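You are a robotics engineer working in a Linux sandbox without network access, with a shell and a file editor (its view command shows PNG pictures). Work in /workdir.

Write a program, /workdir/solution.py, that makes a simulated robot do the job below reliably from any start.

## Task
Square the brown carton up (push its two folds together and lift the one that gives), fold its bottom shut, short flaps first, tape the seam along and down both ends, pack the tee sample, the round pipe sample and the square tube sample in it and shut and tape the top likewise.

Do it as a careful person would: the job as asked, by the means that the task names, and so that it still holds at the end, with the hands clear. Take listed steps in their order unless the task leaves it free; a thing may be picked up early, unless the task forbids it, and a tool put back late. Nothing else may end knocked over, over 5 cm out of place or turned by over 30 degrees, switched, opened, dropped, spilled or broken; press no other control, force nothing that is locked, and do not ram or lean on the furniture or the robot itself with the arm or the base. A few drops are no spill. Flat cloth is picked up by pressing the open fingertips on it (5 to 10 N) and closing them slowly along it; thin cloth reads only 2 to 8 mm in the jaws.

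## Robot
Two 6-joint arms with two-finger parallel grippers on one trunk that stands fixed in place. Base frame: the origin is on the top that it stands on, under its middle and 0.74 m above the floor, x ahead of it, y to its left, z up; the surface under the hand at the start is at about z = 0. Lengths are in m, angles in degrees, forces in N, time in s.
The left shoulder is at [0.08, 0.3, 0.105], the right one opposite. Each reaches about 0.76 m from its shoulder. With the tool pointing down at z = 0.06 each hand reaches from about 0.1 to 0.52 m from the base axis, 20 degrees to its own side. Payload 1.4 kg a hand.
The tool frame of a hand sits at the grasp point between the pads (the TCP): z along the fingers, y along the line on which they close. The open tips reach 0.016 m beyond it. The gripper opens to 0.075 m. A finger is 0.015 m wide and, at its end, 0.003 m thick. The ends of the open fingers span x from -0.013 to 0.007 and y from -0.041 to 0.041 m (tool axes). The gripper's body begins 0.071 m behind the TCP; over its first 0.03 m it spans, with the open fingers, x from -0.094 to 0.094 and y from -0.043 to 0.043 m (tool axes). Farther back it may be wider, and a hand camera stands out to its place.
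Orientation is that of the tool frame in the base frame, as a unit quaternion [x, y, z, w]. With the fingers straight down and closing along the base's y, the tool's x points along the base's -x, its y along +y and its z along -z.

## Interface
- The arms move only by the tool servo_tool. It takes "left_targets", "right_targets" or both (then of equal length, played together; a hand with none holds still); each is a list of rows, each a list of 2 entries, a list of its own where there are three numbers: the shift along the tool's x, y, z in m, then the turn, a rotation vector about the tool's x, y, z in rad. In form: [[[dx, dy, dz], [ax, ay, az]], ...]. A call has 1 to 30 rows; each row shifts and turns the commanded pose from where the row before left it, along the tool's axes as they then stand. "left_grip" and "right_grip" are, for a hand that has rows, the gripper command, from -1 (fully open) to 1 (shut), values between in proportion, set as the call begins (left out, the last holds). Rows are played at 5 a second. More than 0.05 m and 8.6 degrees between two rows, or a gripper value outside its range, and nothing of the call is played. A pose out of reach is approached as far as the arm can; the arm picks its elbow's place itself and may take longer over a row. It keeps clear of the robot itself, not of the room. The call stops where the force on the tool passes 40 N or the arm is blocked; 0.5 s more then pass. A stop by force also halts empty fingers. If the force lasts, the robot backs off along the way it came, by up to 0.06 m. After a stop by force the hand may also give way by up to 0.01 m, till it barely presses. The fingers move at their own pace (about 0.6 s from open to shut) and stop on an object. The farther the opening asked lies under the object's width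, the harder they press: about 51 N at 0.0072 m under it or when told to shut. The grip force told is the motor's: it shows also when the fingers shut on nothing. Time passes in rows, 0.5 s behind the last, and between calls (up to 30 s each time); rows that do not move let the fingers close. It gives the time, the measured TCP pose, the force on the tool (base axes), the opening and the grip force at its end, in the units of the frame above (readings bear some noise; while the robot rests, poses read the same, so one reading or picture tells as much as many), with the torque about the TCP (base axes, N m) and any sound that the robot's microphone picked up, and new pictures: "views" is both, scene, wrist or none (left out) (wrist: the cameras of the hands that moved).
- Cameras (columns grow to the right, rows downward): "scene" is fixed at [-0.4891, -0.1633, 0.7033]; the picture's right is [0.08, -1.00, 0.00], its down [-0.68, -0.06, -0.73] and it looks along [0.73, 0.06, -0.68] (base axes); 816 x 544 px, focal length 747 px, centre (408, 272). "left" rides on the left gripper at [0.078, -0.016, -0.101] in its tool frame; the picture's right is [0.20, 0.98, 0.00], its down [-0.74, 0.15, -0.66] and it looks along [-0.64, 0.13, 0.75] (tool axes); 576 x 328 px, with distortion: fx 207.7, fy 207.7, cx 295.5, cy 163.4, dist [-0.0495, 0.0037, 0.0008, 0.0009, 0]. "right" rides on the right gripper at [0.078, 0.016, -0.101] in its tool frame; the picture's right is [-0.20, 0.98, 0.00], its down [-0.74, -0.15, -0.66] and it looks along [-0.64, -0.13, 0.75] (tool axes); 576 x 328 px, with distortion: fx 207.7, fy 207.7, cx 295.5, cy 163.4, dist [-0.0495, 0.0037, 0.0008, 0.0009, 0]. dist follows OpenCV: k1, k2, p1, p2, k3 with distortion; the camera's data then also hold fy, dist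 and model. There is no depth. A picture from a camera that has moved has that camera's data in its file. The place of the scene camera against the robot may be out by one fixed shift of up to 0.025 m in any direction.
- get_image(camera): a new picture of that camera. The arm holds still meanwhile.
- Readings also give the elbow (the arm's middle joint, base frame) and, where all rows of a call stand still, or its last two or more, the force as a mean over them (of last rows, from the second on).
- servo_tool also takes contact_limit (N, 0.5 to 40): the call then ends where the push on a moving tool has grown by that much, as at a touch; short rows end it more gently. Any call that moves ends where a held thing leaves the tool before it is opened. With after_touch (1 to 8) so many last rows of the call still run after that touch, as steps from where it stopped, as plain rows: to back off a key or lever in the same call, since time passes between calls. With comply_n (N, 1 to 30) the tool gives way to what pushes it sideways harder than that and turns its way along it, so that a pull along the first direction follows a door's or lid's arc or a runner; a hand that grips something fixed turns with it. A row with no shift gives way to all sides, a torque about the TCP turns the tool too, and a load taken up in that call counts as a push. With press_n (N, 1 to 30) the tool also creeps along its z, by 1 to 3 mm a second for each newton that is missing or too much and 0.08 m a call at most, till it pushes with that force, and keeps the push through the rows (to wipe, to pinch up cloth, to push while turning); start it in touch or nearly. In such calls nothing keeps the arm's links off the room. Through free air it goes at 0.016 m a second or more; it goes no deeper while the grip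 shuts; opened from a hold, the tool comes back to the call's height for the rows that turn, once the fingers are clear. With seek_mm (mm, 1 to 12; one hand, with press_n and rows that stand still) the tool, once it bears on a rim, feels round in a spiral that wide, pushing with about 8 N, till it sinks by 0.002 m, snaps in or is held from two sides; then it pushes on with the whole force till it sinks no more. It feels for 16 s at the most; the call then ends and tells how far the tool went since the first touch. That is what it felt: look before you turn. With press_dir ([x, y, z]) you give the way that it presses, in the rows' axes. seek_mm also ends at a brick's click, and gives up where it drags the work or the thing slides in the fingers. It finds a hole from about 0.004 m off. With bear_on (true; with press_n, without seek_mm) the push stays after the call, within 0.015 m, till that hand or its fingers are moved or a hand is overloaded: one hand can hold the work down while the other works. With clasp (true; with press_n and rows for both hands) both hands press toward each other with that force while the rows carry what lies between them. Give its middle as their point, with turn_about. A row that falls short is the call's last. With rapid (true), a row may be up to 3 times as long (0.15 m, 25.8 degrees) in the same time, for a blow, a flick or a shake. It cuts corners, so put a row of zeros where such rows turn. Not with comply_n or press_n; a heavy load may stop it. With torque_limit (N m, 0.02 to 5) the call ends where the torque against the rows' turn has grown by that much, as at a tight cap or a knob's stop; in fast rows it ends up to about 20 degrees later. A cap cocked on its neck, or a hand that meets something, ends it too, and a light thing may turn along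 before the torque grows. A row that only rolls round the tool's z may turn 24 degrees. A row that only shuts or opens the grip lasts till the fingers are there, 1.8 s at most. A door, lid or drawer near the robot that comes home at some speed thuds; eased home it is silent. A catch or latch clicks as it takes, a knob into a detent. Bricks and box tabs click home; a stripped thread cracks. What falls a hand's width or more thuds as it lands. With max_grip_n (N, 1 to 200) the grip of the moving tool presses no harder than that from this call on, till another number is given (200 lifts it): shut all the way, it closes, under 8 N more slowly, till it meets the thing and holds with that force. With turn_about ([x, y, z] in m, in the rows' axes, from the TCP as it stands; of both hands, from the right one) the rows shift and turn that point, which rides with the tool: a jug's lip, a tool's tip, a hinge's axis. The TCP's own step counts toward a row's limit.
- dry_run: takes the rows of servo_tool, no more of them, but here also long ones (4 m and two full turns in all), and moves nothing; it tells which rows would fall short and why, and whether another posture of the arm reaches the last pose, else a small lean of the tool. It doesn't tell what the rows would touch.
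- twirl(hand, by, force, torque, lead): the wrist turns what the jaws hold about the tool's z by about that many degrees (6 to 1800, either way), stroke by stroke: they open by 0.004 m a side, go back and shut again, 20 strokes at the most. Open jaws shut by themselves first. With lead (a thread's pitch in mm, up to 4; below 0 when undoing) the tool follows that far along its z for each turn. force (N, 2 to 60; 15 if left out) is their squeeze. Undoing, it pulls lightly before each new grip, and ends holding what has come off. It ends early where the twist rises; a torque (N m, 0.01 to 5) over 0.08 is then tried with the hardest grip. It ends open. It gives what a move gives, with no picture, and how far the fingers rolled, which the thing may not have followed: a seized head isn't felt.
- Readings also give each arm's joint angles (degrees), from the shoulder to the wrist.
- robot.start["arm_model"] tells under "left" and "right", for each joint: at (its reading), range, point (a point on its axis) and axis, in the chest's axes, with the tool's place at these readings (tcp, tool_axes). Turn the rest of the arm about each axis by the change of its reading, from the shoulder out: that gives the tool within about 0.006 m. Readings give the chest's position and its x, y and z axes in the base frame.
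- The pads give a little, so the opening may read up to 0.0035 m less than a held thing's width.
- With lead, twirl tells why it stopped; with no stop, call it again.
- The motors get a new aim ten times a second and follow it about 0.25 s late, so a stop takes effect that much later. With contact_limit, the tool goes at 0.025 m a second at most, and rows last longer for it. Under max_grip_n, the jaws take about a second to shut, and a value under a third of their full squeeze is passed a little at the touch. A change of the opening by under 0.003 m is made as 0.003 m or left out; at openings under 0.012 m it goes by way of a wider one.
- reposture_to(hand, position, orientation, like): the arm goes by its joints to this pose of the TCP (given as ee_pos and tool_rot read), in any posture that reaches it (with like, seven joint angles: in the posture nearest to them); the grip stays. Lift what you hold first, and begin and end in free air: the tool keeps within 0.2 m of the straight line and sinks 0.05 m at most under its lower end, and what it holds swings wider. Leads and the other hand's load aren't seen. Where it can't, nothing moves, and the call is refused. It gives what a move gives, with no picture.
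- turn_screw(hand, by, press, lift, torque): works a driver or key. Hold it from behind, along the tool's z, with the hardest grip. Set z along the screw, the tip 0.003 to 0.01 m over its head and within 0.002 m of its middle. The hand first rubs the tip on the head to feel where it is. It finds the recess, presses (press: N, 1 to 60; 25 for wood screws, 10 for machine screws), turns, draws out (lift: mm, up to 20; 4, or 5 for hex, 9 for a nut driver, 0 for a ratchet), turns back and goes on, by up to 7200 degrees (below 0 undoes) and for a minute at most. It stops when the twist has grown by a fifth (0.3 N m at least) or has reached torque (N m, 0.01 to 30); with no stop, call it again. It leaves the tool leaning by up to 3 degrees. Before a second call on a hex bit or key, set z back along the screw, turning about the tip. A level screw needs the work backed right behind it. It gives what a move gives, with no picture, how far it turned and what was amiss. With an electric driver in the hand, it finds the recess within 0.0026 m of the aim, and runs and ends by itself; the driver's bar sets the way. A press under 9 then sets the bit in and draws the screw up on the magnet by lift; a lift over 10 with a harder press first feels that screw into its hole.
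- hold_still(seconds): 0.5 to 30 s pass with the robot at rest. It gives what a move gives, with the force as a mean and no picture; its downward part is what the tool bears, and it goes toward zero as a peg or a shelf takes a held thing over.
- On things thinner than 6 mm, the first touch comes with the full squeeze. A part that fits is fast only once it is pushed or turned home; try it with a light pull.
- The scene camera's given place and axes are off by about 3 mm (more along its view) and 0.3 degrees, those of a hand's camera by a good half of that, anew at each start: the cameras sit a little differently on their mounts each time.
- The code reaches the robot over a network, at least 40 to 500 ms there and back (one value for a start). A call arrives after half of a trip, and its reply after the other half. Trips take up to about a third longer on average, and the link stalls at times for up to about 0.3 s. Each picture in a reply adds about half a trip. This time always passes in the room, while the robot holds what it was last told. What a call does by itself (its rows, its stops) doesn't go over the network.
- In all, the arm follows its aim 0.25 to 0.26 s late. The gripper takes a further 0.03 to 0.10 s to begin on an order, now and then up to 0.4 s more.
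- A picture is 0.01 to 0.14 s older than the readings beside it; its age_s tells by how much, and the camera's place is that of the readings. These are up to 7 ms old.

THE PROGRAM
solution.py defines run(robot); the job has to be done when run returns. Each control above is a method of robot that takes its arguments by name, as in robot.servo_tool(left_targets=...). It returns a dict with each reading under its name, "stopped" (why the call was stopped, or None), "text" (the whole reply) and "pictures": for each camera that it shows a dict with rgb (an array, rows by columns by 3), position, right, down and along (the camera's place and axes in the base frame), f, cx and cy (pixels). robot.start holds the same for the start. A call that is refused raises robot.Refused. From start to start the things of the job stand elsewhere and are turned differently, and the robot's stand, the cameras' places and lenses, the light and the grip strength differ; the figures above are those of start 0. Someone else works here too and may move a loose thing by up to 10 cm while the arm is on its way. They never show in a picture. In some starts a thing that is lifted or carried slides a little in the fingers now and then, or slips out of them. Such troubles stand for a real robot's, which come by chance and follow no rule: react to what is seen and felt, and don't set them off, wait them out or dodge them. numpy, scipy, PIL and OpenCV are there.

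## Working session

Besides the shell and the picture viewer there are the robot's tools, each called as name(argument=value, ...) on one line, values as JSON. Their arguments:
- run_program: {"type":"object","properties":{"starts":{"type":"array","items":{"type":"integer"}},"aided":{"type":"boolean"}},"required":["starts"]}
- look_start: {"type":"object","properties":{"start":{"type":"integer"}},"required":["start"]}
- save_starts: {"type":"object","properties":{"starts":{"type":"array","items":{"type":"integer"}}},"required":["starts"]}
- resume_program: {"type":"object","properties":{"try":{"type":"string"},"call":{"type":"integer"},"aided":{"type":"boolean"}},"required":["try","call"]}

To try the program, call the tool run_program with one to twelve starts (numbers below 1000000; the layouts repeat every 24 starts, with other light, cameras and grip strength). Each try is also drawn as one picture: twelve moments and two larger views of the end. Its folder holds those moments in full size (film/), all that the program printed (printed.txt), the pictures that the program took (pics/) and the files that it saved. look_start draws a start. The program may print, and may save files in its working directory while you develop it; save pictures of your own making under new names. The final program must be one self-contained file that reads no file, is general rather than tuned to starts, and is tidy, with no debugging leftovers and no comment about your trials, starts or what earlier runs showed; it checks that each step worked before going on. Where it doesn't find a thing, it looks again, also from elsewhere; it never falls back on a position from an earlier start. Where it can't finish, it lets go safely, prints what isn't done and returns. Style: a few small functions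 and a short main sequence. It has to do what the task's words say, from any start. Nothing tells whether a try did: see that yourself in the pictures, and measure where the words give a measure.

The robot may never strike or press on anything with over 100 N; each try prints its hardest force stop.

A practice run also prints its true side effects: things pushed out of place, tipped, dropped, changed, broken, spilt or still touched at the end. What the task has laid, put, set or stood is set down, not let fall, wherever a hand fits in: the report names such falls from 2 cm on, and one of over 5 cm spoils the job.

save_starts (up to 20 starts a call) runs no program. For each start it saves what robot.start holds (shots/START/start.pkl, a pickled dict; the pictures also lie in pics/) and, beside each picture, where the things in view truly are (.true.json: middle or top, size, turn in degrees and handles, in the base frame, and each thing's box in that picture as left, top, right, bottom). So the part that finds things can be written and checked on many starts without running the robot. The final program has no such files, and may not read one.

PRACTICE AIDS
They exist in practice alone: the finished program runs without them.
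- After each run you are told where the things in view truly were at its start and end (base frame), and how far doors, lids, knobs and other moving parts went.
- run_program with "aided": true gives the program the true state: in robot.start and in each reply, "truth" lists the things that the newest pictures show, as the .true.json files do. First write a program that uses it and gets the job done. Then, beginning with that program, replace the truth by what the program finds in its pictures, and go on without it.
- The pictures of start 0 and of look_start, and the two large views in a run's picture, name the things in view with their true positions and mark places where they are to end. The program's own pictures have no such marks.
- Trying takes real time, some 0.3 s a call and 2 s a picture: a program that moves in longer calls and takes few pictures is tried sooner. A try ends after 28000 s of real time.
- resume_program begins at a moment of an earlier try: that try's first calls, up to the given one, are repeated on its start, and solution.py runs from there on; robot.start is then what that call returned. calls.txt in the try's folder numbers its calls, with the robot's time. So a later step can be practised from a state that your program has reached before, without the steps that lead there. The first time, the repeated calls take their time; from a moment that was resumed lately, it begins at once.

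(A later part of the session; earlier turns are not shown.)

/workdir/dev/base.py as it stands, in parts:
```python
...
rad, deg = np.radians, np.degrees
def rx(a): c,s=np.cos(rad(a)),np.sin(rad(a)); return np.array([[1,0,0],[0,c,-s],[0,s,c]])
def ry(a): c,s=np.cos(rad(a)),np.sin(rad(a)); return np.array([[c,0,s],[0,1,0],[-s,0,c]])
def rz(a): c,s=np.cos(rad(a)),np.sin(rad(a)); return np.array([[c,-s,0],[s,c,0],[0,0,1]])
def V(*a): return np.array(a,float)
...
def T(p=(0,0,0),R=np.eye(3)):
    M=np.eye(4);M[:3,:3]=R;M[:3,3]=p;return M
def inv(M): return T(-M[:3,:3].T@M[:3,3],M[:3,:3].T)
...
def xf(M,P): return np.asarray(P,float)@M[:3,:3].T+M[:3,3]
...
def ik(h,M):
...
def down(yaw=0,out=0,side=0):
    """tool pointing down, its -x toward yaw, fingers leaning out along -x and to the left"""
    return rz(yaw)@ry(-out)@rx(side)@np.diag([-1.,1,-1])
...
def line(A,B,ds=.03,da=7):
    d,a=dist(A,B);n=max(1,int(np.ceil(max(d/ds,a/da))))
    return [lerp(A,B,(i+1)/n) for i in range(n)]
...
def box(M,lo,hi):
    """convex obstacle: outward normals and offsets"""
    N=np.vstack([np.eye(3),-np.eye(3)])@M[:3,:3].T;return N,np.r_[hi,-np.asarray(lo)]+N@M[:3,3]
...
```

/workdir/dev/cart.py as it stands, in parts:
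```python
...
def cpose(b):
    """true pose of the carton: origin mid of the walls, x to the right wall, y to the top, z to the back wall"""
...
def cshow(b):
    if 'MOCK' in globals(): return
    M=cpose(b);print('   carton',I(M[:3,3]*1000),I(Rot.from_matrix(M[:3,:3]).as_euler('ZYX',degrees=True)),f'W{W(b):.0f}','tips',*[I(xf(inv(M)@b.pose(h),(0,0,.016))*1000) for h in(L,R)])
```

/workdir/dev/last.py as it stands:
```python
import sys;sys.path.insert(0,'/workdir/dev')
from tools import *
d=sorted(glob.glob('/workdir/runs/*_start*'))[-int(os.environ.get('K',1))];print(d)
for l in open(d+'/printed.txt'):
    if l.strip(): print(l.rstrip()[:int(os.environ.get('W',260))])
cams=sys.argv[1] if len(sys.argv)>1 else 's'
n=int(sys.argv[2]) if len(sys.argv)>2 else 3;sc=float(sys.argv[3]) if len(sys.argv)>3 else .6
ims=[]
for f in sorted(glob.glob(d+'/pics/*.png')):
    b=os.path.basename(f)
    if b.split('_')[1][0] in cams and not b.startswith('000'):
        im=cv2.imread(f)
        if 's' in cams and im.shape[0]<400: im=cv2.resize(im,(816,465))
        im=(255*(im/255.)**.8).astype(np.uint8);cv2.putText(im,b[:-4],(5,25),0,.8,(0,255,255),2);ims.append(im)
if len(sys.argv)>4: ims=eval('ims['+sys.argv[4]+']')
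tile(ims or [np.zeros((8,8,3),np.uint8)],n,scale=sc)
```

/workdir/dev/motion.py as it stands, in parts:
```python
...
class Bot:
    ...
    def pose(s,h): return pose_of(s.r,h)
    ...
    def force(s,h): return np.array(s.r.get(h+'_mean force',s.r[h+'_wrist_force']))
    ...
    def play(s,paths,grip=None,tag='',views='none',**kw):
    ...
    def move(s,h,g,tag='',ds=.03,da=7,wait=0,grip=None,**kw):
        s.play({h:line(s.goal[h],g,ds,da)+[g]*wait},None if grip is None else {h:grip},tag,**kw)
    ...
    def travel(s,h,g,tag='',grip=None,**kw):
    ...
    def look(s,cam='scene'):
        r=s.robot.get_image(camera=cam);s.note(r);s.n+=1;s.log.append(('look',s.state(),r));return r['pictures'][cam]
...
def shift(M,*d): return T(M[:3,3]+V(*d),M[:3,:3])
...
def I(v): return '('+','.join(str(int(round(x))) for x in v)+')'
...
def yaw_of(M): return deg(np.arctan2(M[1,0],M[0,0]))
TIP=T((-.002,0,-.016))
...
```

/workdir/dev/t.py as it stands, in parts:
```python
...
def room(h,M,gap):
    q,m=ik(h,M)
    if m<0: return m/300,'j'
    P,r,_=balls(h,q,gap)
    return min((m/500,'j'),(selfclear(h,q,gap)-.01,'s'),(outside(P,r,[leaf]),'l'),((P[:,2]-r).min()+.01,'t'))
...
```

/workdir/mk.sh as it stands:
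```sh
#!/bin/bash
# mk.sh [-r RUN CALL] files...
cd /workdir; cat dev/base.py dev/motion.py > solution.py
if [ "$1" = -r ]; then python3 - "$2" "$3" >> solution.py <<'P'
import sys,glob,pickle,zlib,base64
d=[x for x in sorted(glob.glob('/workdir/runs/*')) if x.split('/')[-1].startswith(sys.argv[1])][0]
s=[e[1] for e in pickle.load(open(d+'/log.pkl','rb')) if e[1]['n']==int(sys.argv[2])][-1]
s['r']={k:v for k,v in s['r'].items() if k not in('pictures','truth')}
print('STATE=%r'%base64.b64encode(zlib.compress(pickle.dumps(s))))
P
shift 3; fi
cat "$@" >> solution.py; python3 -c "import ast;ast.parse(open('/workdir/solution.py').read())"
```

resume_program(try="035_start12", call=110, aided=true)

```text
start 12: the program ran to its end; ended at 213 s after 9 calls; force stops 0; side effects: lab carton right is still touched; lab carton left is still touched; picture: runs/036_start12/film.png
truly, at the start (base frame, m): tee sample middle [0.763, -0.298, 0.018], turned 95.0 degrees; brown carton inside top [0.145, -0.155, 0.079], turned -72.0 degrees; round pipe sample middle [0.749, -0.124, 0.019], turned 77.0 degrees; square tube sample middle [0.68, -0.454, 0.015], turned -110.0 degrees; brown carton back top flap middle [0.318, -0.257, 0.011], turned to 0.0 degrees (shut 90.0, open 0.0); brown carton back wall middle [0.233, -0.284, 0.011], turned to 178.0 degrees (shut 90.0, open 0.0); red tape gun middle [0.471, -0.48, 0.029], turned 50.0 degrees; leaflet middle [0.466, 0.017, 0.133], turned -43.0 degrees; brown carton front top flap middle [0.273, -0.114, 0.002], turned to 0.0 degrees (shut 90.0, open 0.0); brown carton back bottom flap middle [0.149, -0.311, 0.011], turned to 0.0 degrees (shut 90.0, open 0.0); brown carton left top flap middle [0.258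, -0.082, 0.008], turned to 0.0 degrees (shut 90.0, open 0.0); brown carton left wall middle [0.177, -0.108, 0.008], turned to 2.0 degrees (shut 90.0, open 0.0); brown carton front bottom flap middle [0.103, -0.168, 0.002], turned to 0.0 degrees (shut 90.0, open 0.0); brown carton left bottom flap middle [0.096, -0.133, 0.008], turned to 0.0 degrees (shut 90.0, open 0.0)
truly, at the end (base frame, m): brown carton middle [0.269, -0.204, 0.033], turned -62.0 degrees; tee sample middle [0.763, -0.298, 0.018], turned 95.0 degrees; round pipe sample middle [0.749, -0.124, 0.019], turned 77.0 degrees; square tube sample middle [0.68, -0.454, 0.015], turned -110.0 degrees; brown carton right wall middle [0.325, -0.307, 0.141], turned to 65.4 degrees (shut 90.0, open 0.0); brown carton right bottom flap middle [0.25, -0.347, 0.141], turned to -0.0 degrees (shut 90.0, open 0.0); brown carton right top flap middle [0.4, -0.266, 0.141], turned to -0.0 degrees (shut 90.0, open 0.0); brown carton left wall middle [0.223, -0.118, 0.078], turned to 65.4 degrees (shut 90.0, open 0.0); brown carton back wall middle [0.279, -0.221, 0.186], turned to 114.6 degrees (shut 90.0, open 0.0); brown carton left top flap middle [0.298, -0.079, 0.078], turned to 1.3 degrees (shut 90.0, open 0.0); brown carton back top flap middle [0.357, -0.179, 0.186], turned to 0.0 degrees (shut 90.0, open 0.0); brown carton back bottom flap middle [0.2, -0.263, 0.186], turned to -0.7 degrees (shut 90.0, open 0.0); brown carton left bottom flap middle [0.149, -0.159, 0.078], turned to 1.0 degrees (shut 90.0, open 0.0); brown carton front bottom flap middle [0.191, -0.246, 0.034], turned to 1.0 degrees (shut 90.0, open 0.0); red tape gun middle [0.471, -0.48, 0.029], turned 50.0 degrees; leaflet middle [0.475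, 0.018, 0.133], turned -45.0 degrees
truly, parts that move: brown carton back top flap turns from 90 (shut) to 0 (open) degrees: 0 at the start, 0 to 0 on the way, 0 at the end; brown carton back wall turns from 90 (shut) to 0 (open) degrees: 178 at the start, 92.4 to 178 on the way, 114.6 at the end; brown carton front top flap turns from 90 (shut) to 0 (open) degrees: 0 at the start, 0 to 1.3 on the way, 1.1 at the end; brown carton back bottom flap turns from 90 (shut) to 0 (open) degrees: 0 at the start, -0.7 to 0 on the way, -0.7 at the end; brown carton left top flap turns from 90 (shut) to 0 (open) degrees: 0 at the start, 0 to 1.4 on the way, 1.3 at the end; brown carton left wall turns from 90 (shut) to 0 (open) degrees: 2 at the start, 2 to 87.6 on the way, 65.4 at the end; brown carton front bottom flap turns from 90 (shut) to 0 (open) degrees: 0 at the start, 0 to 1 on the way, 1 at the end; brown carton left bottom flap turns from 90 (shut) to 0 (open) degrees: 0 at the start, 0 to 1.1 on the way, 1 at the end
```

```bash
cd /workdir && W=135 python3 dev/last.py sl 3 .6 1:
```

```text
/workdir/runs/036_start12
   carton (288,-211,147) (-67,0,0) W84 tips (-115,6,27) (124,2,16)
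#111 more t205 |l p(238,-93,177) e(3,2,-14) a(3,0,0) F(-3,7,-6) g68 |r p(332,-337,171) e(6,-5,-3) a(0,-1,-1) F(2,-8,-3) g0 W84.1 B1/-0/
   carton (289,-212,148) (-67,0,1) W84 tips (-114,6,27) (124,2,15)
#112 turn3 t206 |l p(236,-94,177) e(1,1,-14) a(3,0,0) F(-4,7,-6) g68 |r p(332,-337,171) e(6,-5,-3) a(0,-1,-1) F(2,-9,-3) g0 W84.1 B1/-0
   carton (287,-212,148) (-66,0,-3) W84 tips (-114,5,27) (124,2,15)
#113 turn3 t207 |l p(236,-95,176) e(1,1,-15) a(2,1,0) F(-4,7,-7) g68 |r p(332,-337,171) e(6,-5,-3) a(-1,-1,-1) F(2,-8,-3) g0 W83.9 B1/-
   carton (286,-212,148) (-66,-1,-7) W84 tips (-113,4,26) (124,2,14)
#114 turn3 t209 |l p(236,-95,177) e(0,0,-14) a(2,0,-1) F(-4,6,-7) g68 |r p(332,-337,171) e(6,-5,-4) a(-1,-1,-1) F(3,-9,-3) g0 W83.9 B1/
   carton (285,-213,149) (-66,-1,-10) W84 tips (-113,4,26) (124,2,14)
#115 turn3 t210 |l p(232,-104,183) e(-5,-9,-9) a(1,1,-3) F(-2,0,-5) g68 |r p(329,-331,170) e(3,1,-5) a(-1,-1,1) F(2,-6,-2) g0 W71.9 B1/
   carton (280,-213,113) (-64,-16,3) W72 tips (-81,12,92) (128,3,14)
#116 turn3 t211 |l p(232,-107,186) e(-5,-12,-6) a(0,1,-3) F(-3,1,-6) g68 |r p(328,-331,170) e(2,1,-5) a(-1,0,1) F(2,-6,-2) g0 W67.4 B1/
   carton (277,-212,112) (-63,-16,2) W67 tips (-75,14,95) (129,3,15)
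#117 turn5 t213 |l p(234,-109,196) e(-3,-14,3) a(-2,0,-3) F(-2,1,-6) g68 |r p(328,-330,170) e(2,2,-5) a(-1,0,1) F(3,-6,-2) g0 W65.2 B1/
   carton (274,-213,110) (-62,-17,0) W65 tips (-67,17,106) (131,3,16)
END call 119
```

```bash
cd /workdir && cat > dev/p18.py <<'P'
P0=V(0,0,.016)
def job(b):
    C=T((.288,-.211,.147),rz(-67))@T((0,.003,.02));u=C[:3,0];cshow(b);b.quiet=True
    b.push={L:[(u*7,P0)],R:[(-u*7,P0)]}
    for i in range(3): b.play({h:[b.goal[h]]*25 for h in(L,R)},tag='more');cshow(b)
    for a in(-5,-5,-5,-5,5,5,5,5,3,3,2,1,1,1,1,1,1,1,2,5,10):
        N=[T((0,0,0),rx(-a*t)) for t in(.25,.5,.75,1)]
        P={L:[shift(C@n@inv(C)@shift(b.goal[L],0,0,-.015),0,0,.015) for n in N],R:[b.goal[R]]}
        b.play(P,tag=f'turn{a}',views='both' if a==2 else 'none');print(b.n,a,I(b.force(L)),I(b.force(R)),ik(L,b.pose(L))[0].round(1),end='');cshow(b)
        if 'MOCK' not in globals() and cpose(b)[2,3]<.125: break
    b.look();b.look(L)
P
./mk.sh -r 035 110 dev/cart.py dev/p18.py && python3 dev/mock.py 12|tail -1
```

```text
114 -5 (-2,5,-6) (0,-4,-5) [-86.1   3.6 134.1 -40.5 -38.9  71.3]115 -5 (-2,5,-6) (0,-4,-5) [-86.6   5.7 135.7 -46.3 -39.8  77.6]116 -5 (-2,5,-6) (0,-4,-5) [-86.9   8.  137.1 -52.4 -40.5  84.1]117 -5 (
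```

resume_program(try="035_start12", call=110, aided=true)

```text
start 12: the program ran to its end; ended at 243 s after 21 calls; force stops 0; side effects: lab carton right is still touched; lab carton left is still touched; picture: runs/037_start12/film.png
truly, at the start (base frame, m): tee sample middle [0.763, -0.298, 0.018], turned 95.0 degrees; brown carton inside top [0.145, -0.155, 0.079], turned -72.0 degrees; round pipe sample middle [0.749, -0.124, 0.019], turned 77.0 degrees; square tube sample middle [0.68, -0.454, 0.015], turned -110.0 degrees; brown carton back top flap middle [0.318, -0.257, 0.011], turned to 0.0 degrees (shut 90.0, open 0.0); brown carton back wall middle [0.233, -0.284, 0.011], turned to 178.0 degrees (shut 90.0, open 0.0); red tape gun middle [0.471, -0.48, 0.029], turned 50.0 degrees; leaflet middle [0.466, 0.017, 0.133], turned -43.0 degrees; brown carton front top flap middle [0.273, -0.114, 0.002], turned to 0.0 degrees (shut 90.0, open 0.0); brown carton back bottom flap middle [0.149, -0.311, 0.011], turned to 0.0 degrees (shut 90.0, open 0.0); brown carton left top flap middle [0.258, -0.082, 0.008], turned to 0.0 degrees (shut 90.0, open 0.0); brown carton left wall middle [0.177, -0.108, 0.008], turned to 2.0 degrees (shut 90.0, open 0.0); brown carton front bottom flap middle [0.103, -0.168, 0.002], turned to 0.0 degrees (shut 90.0, open 0.0); brown carton left bottom flap middle [0.096, -0.133, 0.008], turned to 0.0 degrees (shut 90.0, open 0.0)
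truly, at the end (base frame, m): brown carton middle [0.277, -0.208, 0.035], turned -62.0 degrees; tee sample middle [0.763, -0.298, 0.018], turned 95.0 degrees; round pipe sample middle [0.749, -0.124, 0.019], turned 77.0 degrees; square tube sample middle [0.68, -0.454, 0.015], turned -110.0 degrees; brown carton right wall middle [0.329, -0.308, 0.142], turned to 69.6 degrees (shut 90.0, open 0.0); brown carton right bottom flap middle [0.254, -0.348, 0.14], turned to -0.0 degrees (shut 90.0, open 0.0); brown carton left wall middle [0.229, -0.118, 0.081], turned to 69.6 degrees (shut 90.0, open 0.0); brown carton right top flap middle [0.404, -0.268, 0.143], turned to -0.0 degrees (shut 90.0, open 0.0); brown carton left top flap middle [0.304, -0.079, 0.082], turned to 1.3 degrees (shut 90.0, open 0.0); brown carton back wall middle [0.28, -0.218, 0.188], turned to 110.4 degrees (shut 90.0, open 0.0); brown carton left bottom flap middle [0.154, -0.158, 0.079], turned to 1.0 degrees (shut 90.0, open 0.0); brown carton back top flap middle [0.358, -0.176, 0.189], turned to 0.0 degrees (shut 90.0, open 0.0); brown carton back bottom flap middle [0.201, -0.259, 0.187], turned to -0.6 degrees (shut 90.0, open 0.0); brown carton front bottom flap middle [0.199, -0.249, 0.033], turned to 0.6 degrees (shut 90.0, open 0.0); red tape gun middle [0.471, -0.48, 0.029], turned 50.0 degrees; leaflet middle [0.475, 0.018, 0.133], turned -45.0 degrees
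truly, parts that move: brown carton back top flap turns from 90 (shut) to 0 (open) degrees: 0 at the start, 0 to 0 on the way, 0 at the end; brown carton back wall turns from 90 (shut) to 0 (open) degrees: 178 at the start, 90.4 to 178 on the way, 110.4 at the end; brown carton front top flap turns from 90 (shut) to 0 (open) degrees: 0 at the start, 0 to 0.9 on the way, 0.9 at the end; brown carton back bottom flap turns from 90 (shut) to 0 (open) degrees: 0 at the start, -0.7 to 0 on the way, -0.6 at the end; brown carton left top flap turns from 90 (shut) to 0 (open) degrees: 0 at the start, 0 to 1.3 on the way, 1.3 at the end; brown carton left wall turns from 90 (shut) to 0 (open) degrees: 2 at the start, 2 to 89.6 on the way, 69.6 at the end; brown carton front bottom flap turns from 90 (shut) to 0 (open) degrees: 0 at the start, 0 to 0.6 on the way, 0.6 at the end; brown carton left bottom flap turns from 90 (shut) to 0 (open) degrees: 0 at the start, 0 to 1 on the way, 1 at the end
```

```bash
cd /workdir && W=175 python3 dev/last.py slr 3 .6 1:
```

```text
/workdir/runs/037_start12
   carton (288,-211,147) (-67,0,0) W84 tips (-115,6,27) (124,2,16)
   carton (289,-212,148) (-67,0,0) W84 tips (-114,6,27) (124,2,16)
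   carton (289,-212,148) (-67,0,1) W84 tips (-114,6,27) (124,2,15)
   carton (290,-212,149) (-67,0,0) W85 tips (-114,5,27) (123,2,16)
114 -5 (-2,7,4) (3,-9,-2) [-85.4   2.5 134.2 -35.6 -41.6  70. ]   carton (290,-213,151) (-66,2,4) W87 tips (-116,5,27) (123,2,17)
115 -5 (-2,6,4) (3,-9,-2) [-85.8   4.3 135.7 -42.1 -42.9  76.2]   carton (292,-213,151) (-66,3,9) W88 tips (-118,6,27) (122,2,18)
116 -5 (-2,6,5) (3,-9,-3) [-86.2   6.5 137.3 -49.1 -43.8  82.8]   carton (293,-212,150) (-66,3,14) W89 tips (-118,7,28) (122,2,19)
117 -5 (-1,7,4) (3,-9,-2) [-86.4   9.4 138.4 -56.2 -44.8  89.5]   carton (295,-213,150) (-66,3,20) W90 tips (-119,9,27) (122,2,20)
118 5 (-3,7,-7) (3,-8,-3) [-86.2   8.  137.6 -50.3 -44.4  83.3]   carton (293,-212,146) (-66,1,15) W87 tips (-117,8,28) (123,2,18)
119 5 (-4,6,-6) (3,-9,-3) [-85.9   5.7 136.  -43.3 -43.4  76.7]   carton (290,-213,146) (-65,1,10) W86 tips (-116,9,28) (123,2,18)
120 5 (-5,6,-7) (2,-8,-2) [-85.4   3.8 134.7 -37.5 -41.9  70.5]   carton (289,-214,146) (-65,0,5) W85 tips (-115,8,28) (123,2,16)
121 5 (-4,5,-6) (4,-8,-3) [-84.9   2.  132.9 -31.4 -40.2  64.5]   carton (287,-214,148) (-65,1,0) W85 tips (-114,6,27) (123,2,16)
122 3 (-4,6,-7) (3,-7,-2) [-84.4   1.2 132.  -28.4 -39.2  60.7]   carton (287,-215,148) (-65,0,-3) W85 tips (-114,5,27) (124,2,15)
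123 3 (-4,6,-6) (3,-7,-3) [-84.    0.1 130.9 -24.9 -37.9  57.4]   carton (286,-215,149) (-65,1,-6) W85 tips (-114,5,27) (123,2,14)
124 2 (-3,6,-7) (3,-8,-2) [-83.3  -0.4 130.2 -22.7 -36.7  54.9]   carton (286,-215,149) (-66,1,-9) W85 tips (-114,4,26) (123,2,14)
125 1 (-3,6,-6) (4,-7,-3) [-83.3  -0.6 129.9 -21.9 -36.6  53.7]   carton (285,-215,150) (-66,1,-10) W85 tips (-113,3,26) (124,2,14)
126 1 (-3,6,-6) (2,-7,-3) [-83.1  -0.9 129.6 -21.1 -36.   52.8]   carton (285,-215,150) (-66,1,-11) W85 tips (-113,3,26) (123,2,14)
127 1 (-3,5,-6) (3,-8,-2) [-82.9  -1.2 129.3 -20.1 -35.5  51.8]   carton (285,-215,151) (-66,1,-12) W85 tips (-113,3,25) (124,2,13)
128 1 (-2,4,-6) (3,-7,-3) [-82.6  -1.5 129.1 -19.7 -34.7  50.8]   carton (283,-215,144) (-65,-3,-13) W82 tips (-109,1,40) (124,2,12)
129 1 (-2,2,-5) (2,-7,0) [-82.5  -1.6 128.3 -19.6 -31.9  49.7]   carton (278,-213,111) (-62,-16,0) W70 tips (-78,12,96) (129,1,16)
END call 131
```

View /workdir/viz/a.png

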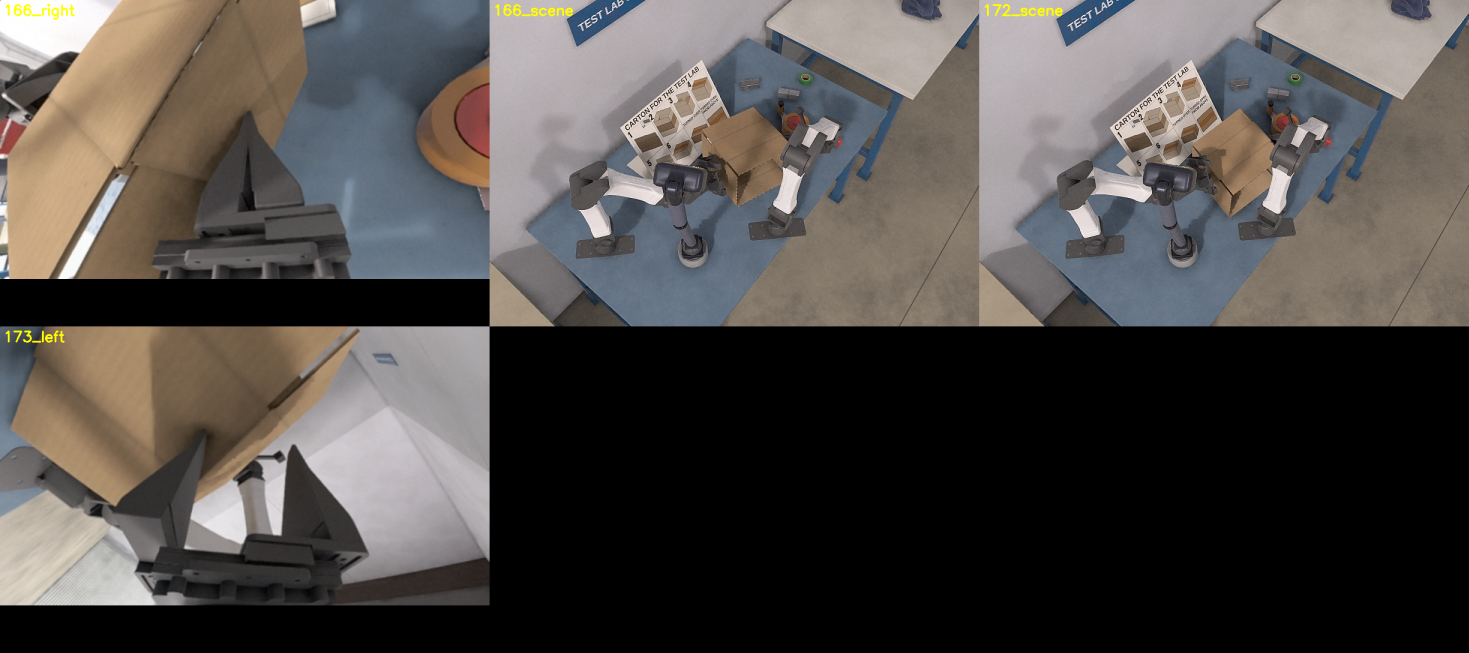

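```bash
cd /workdir && cat > dev/p18.py <<'P'
P0=V(0,0,.016)
def job(b):
    C=T((.288,-.211,.147),rz(-67))@T((0,.003,.02));u=C[:3,0];cshow(b);b.quiet=True
    b.push={L:[(u*14,P0)],R:[(-u*14,P0)]}
    for i in range(1): b.play({h:[b.goal[h]]*5 for h in(L,R)},tag='more');cshow(b)
    for a in(5,5,3,3,4,5,5,10,10,10,10,10,10):
        N=[T((0,0,0),rx(-a*t)) for t in(.25,.5,.75,1)]
        P={L:[shift(C@n@inv(C)@shift(b.goal[L],0,0,-.015),0,0,.015) for n in N],R:[b.goal[R]]}
        b.play(P,tag=f'turn{a}');print(b.n,a,I(b.force(L)),I(b.force(R)),ik(L,b.pose(L))[0].round(1),end='');cshow(b)
        if 'MOCK' not in globals() and cpose(b)[2,3]<.12: break
    b.look();b.look(L)
P
./mk.sh -r 035 110 dev/cart.py dev/p18.py && python3 dev/mock.py 12|tail -1|cut -c1-50
```

```text
112 5 (-2,5,-6) (0,-4,-5) [-83.9  -0.3 128.3 -30.8
```

resume_program(try="035_start12", call=110, aided=true)

```text
start 12: the program ran to its end; ended at 211 s after 7 calls; force stops 0; side effects: lab carton right is still touched; lab carton left is still touched; lab carton right bottom is still touched; picture: runs/038_start12/film.png
truly, at the start (base frame, m): tee sample middle [0.763, -0.298, 0.018], turned 95.0 degrees; brown carton inside top [0.145, -0.155, 0.079], turned -72.0 degrees; round pipe sample middle [0.749, -0.124, 0.019], turned 77.0 degrees; square tube sample middle [0.68, -0.454, 0.015], turned -110.0 degrees; brown carton back top flap middle [0.318, -0.257, 0.011], turned to 0.0 degrees (shut 90.0, open 0.0); brown carton back wall middle [0.233, -0.284, 0.011], turned to 178.0 degrees (shut 90.0, open 0.0); red tape gun middle [0.471, -0.48, 0.029], turned 50.0 degrees; leaflet middle [0.466, 0.017, 0.133], turned -43.0 degrees; brown carton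 front top flap middle [0.273, -0.114, 0.002], turned to 0.0 degrees (shut 90.0, open 0.0); brown carton back bottom flap middle [0.149, -0.311, 0.011], turned to 0.0 degrees (shut 90.0, open 0.0); brown carton left top flap middle [0.258, -0.082, 0.008], turned to 0.0 degrees (shut 90.0, open 0.0); brown carton left wall middle [0.177, -0.108, 0.008], turned to 2.0 degrees (shut 90.0, open 0.0); brown carton front bottom flap middle [0.103, -0.168, 0.002], turned to 0.0 degrees (shut 90.0, open 0.0); brown carton left bottom flap middle [0.096, -0.133, 0.008], turned to 0.0 degrees (shut 90.0, open 0.0)
truly, at the end (base frame, m): brown carton middle [0.251, -0.2, 0.035], turned -56.0 degrees; tee sample middle [0.763, -0.298, 0.018], turned 95.0 degrees; round pipe sample middle [0.749, -0.124, 0.019], turned 77.0 degrees; square tube sample middle [0.68, -0.454, 0.015], turned -110.0 degrees; brown carton right wall middle [0.322, -0.302, 0.141], turned to 59.8 degrees (shut 90.0, open 0.0); brown carton right bottom flap middle [0.25, -0.347, 0.143], turned to 2.2 degrees (shut 90.0, open 0.0); brown carton right top flap middle [0.393, -0.256, 0.138], turned to -0.0 degrees (shut 90.0, open 0.0); brown carton left wall middle [0.203, -0.124, 0.078], turned to 59.8 degrees (shut 90.0, open 0.0); brown carton back wall middle [0.273, -0.226, 0.184], turned to 120.2 degrees (shut 90.0, open 0.0); brown carton left top flap middle [0.274, -0.078, 0.076], turned to 1.3 degrees (shut 90.0, open 0.0); brown carton back top flap middle [0.348, -0.177, 0.182], turned to 0.0 degrees (shut 90.0, open 0.0); brown carton back bottom flap middle [0.199, -0.274, 0.187], turned to -0.6 degrees (shut 90.0, open 0.0); brown carton left bottom flap middle [0.132, -0.171, 0.08],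 turned to 1.0 degrees (shut 90.0, open 0.0); brown carton front bottom flap middle [0.177, -0.248, 0.038], turned to 1.2 degrees (shut 90.0, open 0.0); red tape gun middle [0.471, -0.48, 0.029], turned 50.0 degrees; leaflet middle [0.475, 0.018, 0.133], turned -45.0 degrees
truly, parts that move: brown carton back top flap turns from 90 (shut) to 0 (open) degrees: 0 at the start, 0 to 0 on the way, 0 at the end; brown carton back wall turns from 90 (shut) to 0 (open) degrees: 178 at the start, 92.7 to 178 on the way, 120.2 at the end; brown carton front top flap turns from 90 (shut) to 0 (open) degrees: 0 at the start, 0 to 0.9 on the way, 0.9 at the end; brown carton back bottom flap turns from 90 (shut) to 0 (open) degrees: 0 at the start, -0.7 to 0 on the way, -0.6 at the end; brown carton left top flap turns from 90 (shut) to 0 (open) degrees: 0 at the start, 0 to 1.3 on the way, 1.3 at the end; brown carton left wall turns from 90 (shut) to 0 (open) degrees: 2 at the start, 2 to 87.3 on the way, 59.8 at the end; brown carton front bottom flap turns from 90 (shut) to 0 (open) degrees: 0 at the start, 0 to 1.2 on the way, 1.2 at the end; brown carton left bottom flap turns from 90 (shut) to 0 (open) degrees: 0 at the start, 0 to 1 on the way, 1 at the end
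```

```bash
cd /workdir && W=175 python3 dev/last.py slr 3 .6 1:
```

```text
/workdir/runs/038_start12
   carton (288,-211,147) (-67,0,0) W84 tips (-115,6,27) (124,2,16)
   carton (287,-215,143) (-65,1,0) W84 tips (-114,6,28) (123,2,15)
112 5 (-7,12,-7) (4,-13,-3) [-84.4   0.6 131.3 -26.7 -37.2  58.4]   carton (284,-218,146) (-64,2,-6) W85 tips (-114,5,27) (122,1,14)
113 5 (-6,11,-6) (4,-12,-3) [-83.4  -0.9 129.7 -22.4 -35.1  52.8]   carton (283,-218,148) (-64,3,-11) W87 tips (-114,3,26) (122,2,14)
114 3 (-6,12,-6) (4,-12,-4) [-82.9  -1.8 128.7 -19.7 -33.7  49.6]   carton (282,-219,149) (-65,4,-14) W87 tips (-114,2,26) (122,2,13)
115 3 (-3,6,-6) (5,-9,-1) [-82.1  -2.  127.  -18.9 -28.   46.7]   carton (263,-213,109) (-56,-17,-2) W60 tips (-60,20,100) (129,1,10)
END call 117
```

```bash
cd /workdir
cat > dev/p19.py <<'P'
P0=V(0,0,.016)
def cnow(b,G,z):
    if 'MOCK' in globals(): return G
    M=cpose(b);cshow(b);return T(M[:3,3]*(1,1,0)+(0,0,z),rz(yaw_of(M)))
def job(b):
    G=T((.30,-.26,.079),rz(-77));sg={L:-1,R:1};y0,z0=.005,.02;b.quiet=False
    def both(h,C,d=0): return C@T((-.114-d,y0,z0),rx(70)@ry(116))@TIP if h==L else T(xf(C,(.119+d,y0,z0+.004)),rz(yaw_of(C))@rx(56)@ry(37)@down(-90))@TIP
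    b.push={L:[],R:[]};u=rz(-65)[:,0]
    b.play({L:line(b.goal[L],shift(b.goal[L],*(-u*.04)),.01),R:line(b.goal[R],shift(b.goal[R],0,0,-.065),.008)},tag='lower')
    b.move(R,shift(b.goal[R],*(u*.035)),'off',views='scene')
    C=cnow(b,T((.275,-.213,.079),rz(-64)),.079);b.world['carton']=box(C,(-.114,-.126,-.079),(.114,.126,.079))
    off={L:V(0,0,0),R:V(0,0,0)}
    def go(Cs,F,tag,w=1.3,**kw):
        u=Cs[-1][:3,0];b.push={L:[(u*F+(0,0,w),P0)],R:[(-u*F+(0,0,w),P0)]}
        b.play({h:[shift(both(h,c),*off[h]) for c in Cs] for h in(L,R)},tag=tag,**kw);cshow(b)
        for h in off: e=xf(both(h,Cs[-1]),P0)-xf(b.pose(h),P0);off[h]+=.5*(e-u*(e@u))
    b.travel(R,both(R,C,.03),'pre');b.travel(L,both(L,C,.03),'pre',grip=-.8)
    b.play({h:line(b.goal[h],both(h,C),.006) for h in sg},tag='in')
    go([C]*4,7,'clasp',0)
    go(line(C,shift(C,0,0,.025),.005,2),7,'lift')
    go(line(shift(C,0,0,.025),shift(G,0,0,.04),.008,2),7,'carry')
    at=lambda a,d:G@T((0,0,.126*np.sin(rad(a))+.079*np.cos(rad(a))-.079+d),rx(-a))
    for a in range(0,90,15): go([at(k,.04-k*.0002) for k in range(a+3,a+16,3)],7,f'turn{a+15}',views='scene' if a%30 else 'none')
    go(line(at(90,.022),at(90,-.002),.004)+[at(90,-.002)]*2,7,'down',.5)
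    b.push={L:[],R:[]};b.play({h:[b.goal[h]]*2+line(b.goal[h],both(h,at(90,0),.025),.006) for h in sg},tag='out',views='scene');cshow(b)
P
./mk.sh -r 036 117 dev/cart.py dev/p19.py && python3 dev/mock.py 12
```

```text
! self left pre 0.0
ABORT out of reach right -0.2 [-52.  10. 112.  88. -59.  78.]
END call 126
```

```bash
cd /workdir && sed -i 's/ry(37)/ry(33)/; s/y0,z0=.005,.02/y0,z0=.005,.012/; s/\.04-k\*\.0002/.03-k*.0001/; s/shift(G,0,0,.04)/shift(G,0,0,.03)/; s/T((.275,-.213,.079),rz(-64))/T((.285,-.213,.079),rz(-66))/' dev/p19.py && ./mk.sh -r 036 117 dev/cart.py dev/p19.py && python3 dev/mock.py 12
```

```text
END call 133
```

resume_program(try="036_start12", call=117, aided=true)

```text
start 12: the program ran to its end; ended at 220 s after 4 calls; force stops 0; side effects: none; picture: runs/039_start12/film.png
truly, at the start (base frame, m): tee sample middle [0.763, -0.298, 0.018], turned 95.0 degrees; brown carton inside top [0.145, -0.155, 0.079], turned -72.0 degrees; round pipe sample middle [0.749, -0.124, 0.019], turned 77.0 degrees; square tube sample middle [0.68, -0.454, 0.015], turned -110.0 degrees; brown carton back top flap middle [0.318, -0.257, 0.011], turned to 0.0 degrees (shut 90.0, open 0.0); brown carton back wall middle [0.233, -0.284, 0.011], turned to 178.0 degrees (shut 90.0, open 0.0); red tape gun middle [0.471, -0.48, 0.029], turned 50.0 degrees; leaflet middle [0.466, 0.017, 0.133], turned -43.0 degrees; brown carton front top flap middle [0.273, -0.114, 0.002], turned to 0.0 degrees (shut 90.0, open 0.0); brown carton back bottom flap middle [0.149, -0.311, 0.011], turned to 0.0 degrees (shut 90.0, open 0.0); brown carton left top flap middle [0.258, -0.082, 0.008], turned to 0.0 degrees (shut 90.0, open 0.0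); brown carton left wall middle [0.177, -0.108, 0.008], turned to 2.0 degrees (shut 90.0, open 0.0); brown carton front bottom flap middle [0.103, -0.168, 0.002], turned to 0.0 degrees (shut 90.0, open 0.0); brown carton left bottom flap middle [0.096, -0.133, 0.008], turned to 0.0 degrees (shut 90.0, open 0.0)
truly, at the end (base frame, m): brown carton middle [0.26, -0.181, 0.002], turned -62.0 degrees; tee sample middle [0.763, -0.298, 0.018], turned 95.0 degrees; round pipe sample middle [0.749, -0.124, 0.019], turned 77.0 degrees; square tube sample middle [0.68, -0.454, 0.015], turned -110.0 degrees; brown carton right wall middle [0.317, -0.292, 0.077], turned to 80.2 degrees (shut 90.0, open 0.0); brown carton left wall middle [0.214, -0.093, 0.078], turned to 80.2 degrees (shut 90.0, open 0.0); brown carton left top flap middle [0.289, -0.055, 0.078], turned to 1.3 degrees (shut 90.0, open 0.0); brown carton right top flap middle [0.392, -0.252, 0.077], turned to -0.0 degrees (shut 90.0, open 0.0); brown carton right bottom flap middle [0.242, -0.331, 0.077], turned to -0.0 degrees (shut 90.0, open 0.0); brown carton left bottom flap middle [0.139, -0.133, 0.078], turned to 1.0 degrees (shut 90.0, open 0.0); brown carton back wall middle [0.271, -0.204, 0.153], turned to 99.8 degrees (shut 90.0, open 0.0); brown carton back top flap middle [0.35, -0.163, 0.153], turned to 0.0 degrees (shut 90.0, open 0.0); brown carton back bottom flap middle [0.193, -0.245, 0.154], turned to -0.6 degrees (shut 90.0, open 0.0); brown carton front top flap middle [0.338, -0.14, 0.002], turned to 1.0 degrees (shut 90.0, open 0.0); brown carton front bottom flap middle [0.181, -0.222, 0.002], turned to 0.9 degrees (shut 90.0, open 0.0); red tape gun middle [0.471, -0.48, 0.029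], turned 50.0 degrees
truly, parts that move: brown carton back top flap turns from 90 (shut) to 0 (open) degrees: 0 at the start, 0 to 0 on the way, 0 at the end; brown carton back wall turns from 90 (shut) to 0 (open) degrees: 178 at the start, 95.9 to 178 on the way, 99.8 at the end; brown carton front top flap turns from 90 (shut) to 0 (open) degrees: 0 at the start, 0 to 1.3 on the way, 1 at the end; brown carton back bottom flap turns from 90 (shut) to 0 (open) degrees: 0 at the start, -0.7 to 0 on the way, -0.6 at the end; brown carton left top flap turns from 90 (shut) to 0 (open) degrees: 0 at the start, 0 to 1.3 on the way, 1.3 at the end; brown carton left wall turns from 90 (shut) to 0 (open) degrees: 2 at the start, 2 to 84.1 on the way, 80.2 at the end; brown carton front bottom flap turns from 90 (shut) to 0 (open) degrees: 0 at the start, 0 to 1 on the way, 0.9 at the end; brown carton left bottom flap turns from 90 (shut) to 0 (open) degrees: 0 at the start, 0 to 1 on the way, 1 at the end
```

```bash
cd /workdir && W=125 python3 dev/last.py s 3 .6 1:
```

```text
/workdir/runs/039_start12
#118 lower t215 |l p(223,-59,190) e(2,-1,-2) a(0,0,0) F(1,-7,2) g68 |r p(325,-329,109) e(-1,3,-1) a(0,0,0) F(0,0,3) g0 W80.2 
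#119 off t216 |r p(342,-364,110) e(1,-1,1) a(-1,-1,0) F(-1,6,0) g0 W80.2 B1/-0/1/-1 T1/-0/1/0 C(260,-181,2)y-62t0
   carton (265,-192,77) (-62,0,0) W80 tips (-123,28,108) (179,0,26)
#120 pre t217 |r p(330,-334,99) e(-2,2,-2) a(1,1,0) F(1,-6,-1) g0 W80.2 B1/-0/1/-1 T1/-0/1/0 C(260,-181,2)y-62t0
! tight left pre -0.005
! self left pre -0.015
   >> ["left hand out of reach, approached as far as the arm can: row 12 (row 12: the arm would meet the robot's body; short 
ABORT stop pre
END call 121
```

```bash
cd /workdir && cat > dev/p19.py <<'P'
P0=V(0,0,.016)
def cnow(b,G,z):
    if 'MOCK' in globals(): return G
    M=cpose(b);cshow(b);return T(M[:3,3]*(1,1,0)+(0,0,z),rz(yaw_of(M)))
def fit(b,h,M):
    q,m=ik(h,M);return min(m/400,b.room(h,q,skip=('carton',))) if m>0 else m-1
def job(b):
    G=T((.30,-.26,.079),rz(-77));sg={L:-1,R:1};y0,z0=.005,.012;b.quiet=False
    C=cnow(b,T((.265,-.192,.079),rz(-62)),.079);b.world['carton']=box(C,(-.114,-.126,-.079),(.114,.126,.079))
    at=lambda a,d:G@T((0,0,.126*np.sin(rad(a))+.079*np.cos(rad(a))-.079+d),rx(-a))
    opts=[(min(fit(b,L,c@T((-.114-d,y0,z0),rx(p)@ry(90+t))@TIP) for c,d in((C,.025),(at(45,.03),0),(at(90,0),0))),p,t) for p in range(40,140,10) for t in range(-25,30,5)]
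    k,p,t=max(opts);print(k,p,t)
    def both(h,C,d=0): return C@T((-.114-d,y0,z0),rx(p)@ry(90+t))@TIP if h==L else T(xf(C,(.119+d,y0,z0+.004)),rz(yaw_of(C))@rx(56)@ry(33)@down(-90))@TIP
    off={L:V(0,0,0),R:V(0,0,0)}
    def go(Cs,F,tag,w=1.3,**kw):
        u=Cs[-1][:3,0];b.push={L:[(u*F+(0,0,w),P0)],R:[(-u*F+(0,0,w),P0)]}
        b.play({h:[shift(both(h,c),*off[h]) for c in Cs] for h in(L,R)},tag=tag,**kw);cshow(b)
        for h in off: e=xf(both(h,Cs[-1]),P0)-xf(b.pose(h),P0);off[h]+=.5*(e-u*(e@u))
    b.travel(L,both(L,C,.025),'pre',grip=-.8)
    b.play({h:line(b.goal[h],both(h,C),.006) for h in sg},tag='in')
    go([C]*4,7,'clasp',0)
    go(line(C,shift(C,0,0,.025),.005,2),7,'lift')
    go(line(shift(C,0,0,.025),shift(G,0,0,.03),.008,2),7,'carry')
    for a in range(0,90,15): go([at(k,.03-k*.0001) for k in range(a+3,a+16,3)],7,f'turn{a+15}',views='scene' if a%30 else 'none')
    go(line(at(90,.022),at(90,-.002),.004)+[at(90,-.002)]*2,7,'down',.5)
    b.push={L:[],R:[]};b.play({h:[b.goal[h]]*2+line(b.goal[h],both(h,at(90,0),.025),.006) for h in sg},tag='out',views='scene');cshow(b)
P
./mk.sh -r 039 120 dev/cart.py dev/p19.py && python3 dev/mock.py 12
```

```text
0.03227632206813152 50 15
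END call 133
```

resume_program(try="039_start12", call=120, aided=true)

```text
start 12: the program ran to its end; ended at 242 s after 13 calls; force stops 0; side effects: lab carton back top is still touched; picture: runs/040_start12/film.png
truly, at the start (base frame, m): tee sample middle [0.763, -0.298, 0.018], turned 95.0 degrees; brown carton inside top [0.145, -0.155, 0.079], turned -72.0 degrees; round pipe sample middle [0.749, -0.124, 0.019], turned 77.0 degrees; square tube sample middle [0.68, -0.454, 0.015], turned -110.0 degrees; brown carton back top flap middle [0.318, -0.257, 0.011], turned to 0.0 degrees (shut 90.0, open 0.0); brown carton back wall middle [0.233, -0.284, 0.011], turned to 178.0 degrees (shut 90.0, open 0.0); red tape gun middle [0.471, -0.48, 0.029], turned 50.0 degrees; leaflet middle [0.466, 0.017, 0.133], turned -43.0 degrees; brown carton front top flap middle [0.273, -0.114, 0.002], turned to 0.0 degrees (shut 90.0, open 0.0); brown carton back bottom flap middle [0.149, -0.311, 0.011], turned to 0.0 degrees (shut 90.0, open 0.0); brown carton left top flap middle [0.258, -0.082, 0.008], turned to 0.0 degrees (shut 90.0, open 0.0); brown carton left wall middle [0.177, -0.108, 0.008], turned to 2.0 degrees (shut 90.0, open 0.0); brown carton front bottom flap middle [0.103, -0.168, 0.002], turned to 0.0 degrees (shut 90.0, open 0.0); brown carton left bottom flap middle [0.096, -0.133, 0.008], turned to 0.0 degrees (shut 90.0, open 0.0)
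truly, at the end (base frame, m): brown carton middle [0.215, -0.114, 0.002], turned -55.0 degrees; tee sample middle [0.763, -0.298, 0.018], turned 95.0 degrees; brown carton inside top [0.178, -0.139, 0.079], turned -55.0 degrees; round pipe sample middle [0.749, -0.124, 0.019], turned 77.0 degrees; square tube sample middle [0.68, -0.454, 0.015], turned -110.0 degrees; brown carton left top flap middle [0.259, -0.029, 0.04], turned to 0.4 degrees (shut 90.0, open 0.0); brown carton back top flap middle [0.363, -0.173, 0.074], turned to 1.4 degrees (shut 90.0, open 0.0); brown carton front top flap middle [0.288, -0.063, 0.002], turned to 0.5 degrees (shut 90.0, open 0.0); brown carton left wall middle [0.189, -0.077, 0.04], turned to 27.3 degrees (shut 90.0, open 0.0); brown carton back wall middle [0.29, -0.223, 0.074], turned to 152.7 degrees (shut 90.0, open 0.0); brown carton right bottom flap middle [0.245, -0.308, 0.037], turned to 1.2 degrees (shut 90.0, open 0.0); brown carton right wall middle [0.315, -0.26, 0.036], turned to 27.3 degrees (shut 90.0, open 0.0); brown carton right top flap middle [0.385, -0.212, 0.036], turned to -0.4 degrees (shut 90.0, open 0.0); brown carton back bottom flap middle [0.217, -0.274, 0.075], turned to -0.4 degrees (shut 90.0, open 0.0); red tape gun middle [0.471, -0.48, 0.029], turned 50.0 degrees; brown carton left bottom flap middle [0.12, -0.125, 0.04], turned to 0.4 degrees (shut 90.0, open 0.0)
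truly, parts that move: brown carton back top flap turns from 90 (shut) to 0 (open) degrees: 0 at the start, 0 to 2.8 on the way, 1.4 at the end; brown carton back wall turns from 90 (shut) to 0 (open) degrees: 178 at the start, 93.8 to 178 on the way, 152.7 at the end; brown carton front top flap turns from 90 (shut) to 0 (open) degrees: 0 at the start, 0 to 0.5 on the way, 0.5 at the end; brown carton back bottom flap turns from 90 (shut) to 0 (open) degrees: 0 at the start, -0.7 to 0 on the way, -0.4 at the end; brown carton left top flap turns from 90 (shut) to 0 (open) degrees: 0 at the start, 0 to 1.3 on the way, 0.4 at the end; brown carton left wall turns from 90 (shut) to 0 (open) degrees: 2 at the start, 2 to 86.2 on the way, 27.3 at the end; brown carton front bottom flap turns from 90 (shut) to 0 (open) degrees: 0 at the start, 0 to 1.1 on the way, 0.6 at the end; brown carton left bottom flap turns from 90 (shut) to 0 (open) degrees: 0 at the start, 0 to 1 on the way, 0.4 at the end
```

```bash
cd /workdir && W=125 python3 dev/last.py s 3 .6
```

```text
/workdir/runs/040_start12
   carton (265,-193,77) (-62,0,0) W80 tips (-124,27,108) (146,3,15)
0.03387270354353954 50 20
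#121 pre t219 |l p(196,-53,90) e(2,4,-6) a(2,1,0) F(0,-1,4) g68 W80.2 B1/-0/1/-1 T1/-0/?/0 C(260,-181,2)y-62t0
#122 in t221 |l p(206,-76,99) e(1,3,3) a(0,0,0) F(-3,9,2) g68 |r p(320,-313,98) e(2,-4,-3) a(0,0,-1) F(1,-9,-1) g0 W83.8 B1/-
#123 clasp t222 |l p(206,-78,100) e(1,1,4) a(0,0,-1) F(-6,14,2) g68 |r p(320,-310,97) e(2,-1,-4) a(0,0,-1) F(4,-11,-2) g0 W86
   carton (266,-192,79) (-61,0,0) W86 tips (-113,5,18) (121,1,11)
#124 lift t224 |l p(207,-78,113) e(2,1,-6) a(1,0,-1) F(-3,8,-8) g68 |r p(320,-310,130) e(3,-1,2) a(1,0,-1) F(3,-6,-4) g0 W79.
   carton (266,-192,101) (-61,-6,0) W79 tips (-111,6,20) (123,2,10)
#125 carry t227 |l p(272,-132,131) e(3,4,3) a(0,0,1) F(-5,15,-1) g68 |r p(322,-386,137) e(2,1,6) a(1,-1,-1) F(1,0,0) g0 W84.8
   carton (300,-254,113) (-77,-3,-2) W85 tips (-109,5,21) (126,2,10)
#126 turn15 t228 |l p(266,-147,161) e(-6,-12,8) a(-2,-1,-3) F(-2,2,-7) g68 |r p(323,-378,158) e(-1,7,4) a(3,1,0) F(-1,-4,-4) 
   carton (290,-252,109) (-70,-15,-1) W61 tips (-75,12,70) (129,1,8)
#127 turn30 t230 |l p(282,-148,188) e(0,-15,19) a(-4,-3,-2) F(-1,1,-5) g68 |r p(324,-374,175) e(-3,11,3) a(4,1,1) F(0,-3,-5) 
   carton (292,-246,111) (-71,-18,0) W59 tips (-53,23,94) (135,0,16)
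#128 turn45 t231 |l p(290,-148,210) e(5,-16,40) a(-7,-5,-1) F(-5,6,-2) g68 |r p(326,-369,184) e(-5,15,4) a(4,2,1) F(-1,-2,-4)
   carton (286,-227,77) (-70,0,0) W78 tips (-58,29,130) (139,2,100)
#129 turn60 t233 |l p(292,-144,189) e(6,-13,34) a(-6,-5,0) F(-6,6,-2) g68 |r p(329,-369,182) e(-4,15,4) a(3,2,1) F(1,-6,2) g0
   carton (286,-227,77) (-70,0,0) W78 tips (-60,31,108) (140,5,98)
#130 turn75 t234 |l p(297,-147,188) e(11,-16,50) a(-8,-8,0) F(-2,0,5) g68 |r p(328,-367,172) e(-6,17,6) a(4,2,2) F(0,-2,4) g0
   carton (287,-229,76) (-70,0,0) W76 tips (-58,33,109) (136,3,88)
#131 turn90 t236 |l p(302,-149,159) e(19,-16,53) a(-9,-9,2) F(0,-2,4) g68 |r p(328,-367,150) e(-6,16,7) a(4,1,1) F(0,-1,3) g0
   carton (277,-202,60) (-70,0,0) W48 tips (-26,37,97) (165,4,83)
#132 down t238 |l p(291,-148,113) e(13,-15,38) a(-6,-6,1) F(1,0,5) g68 |r p(326,-367,122) e(-8,17,4) a(3,2,1) F(-1,-1,3) g0 W
   carton (265,-191,36) (-64,0,0) W26 tips (-12,36,75) (178,-9,79)
#133 out t242 |l p(283,-108,120) e(1,-1,-7) a(1,0,0) F(-1,-1,-5) g68 |r p(337,-407,129) e(-1,1,2) a(0,-1,0) F(-1,8,0) g0 W27.
   carton (252,-168,38) (-56,0,0) W27 tips (-20,51,77) (241,-52,83)
END call 133
```

```bash
cd /workdir && cat > dev/p18.py <<'P'
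P0=V(0,0,.016)
def job(b):
    C=T((.288,-.211,.147),rz(-67))@T((0,.003,.02));u=C[:3,0];cshow(b);b.quiet=True
    b.push={L:[(u*8,P0)],R:[(-u*8,P0)]}
    for d in[(-0.003,-.012,0)]*8+[(.003,.012,0)]*3+[(0.003,.012,.006)]*4:
        b.play({h:line(b.goal[h],shift(b.goal[h],*d),.004) for h in(L,R)});print(b.n,end='');cshow(b)
        if 'MOCK' not in globals() and cpose(b)[2,3]<.12: break
P
./mk.sh -r 035 110 dev/cart.py dev/p18.py && python3 dev/mock.py 12|tail -1|cut -c1-150
```

```text
END call 110
```

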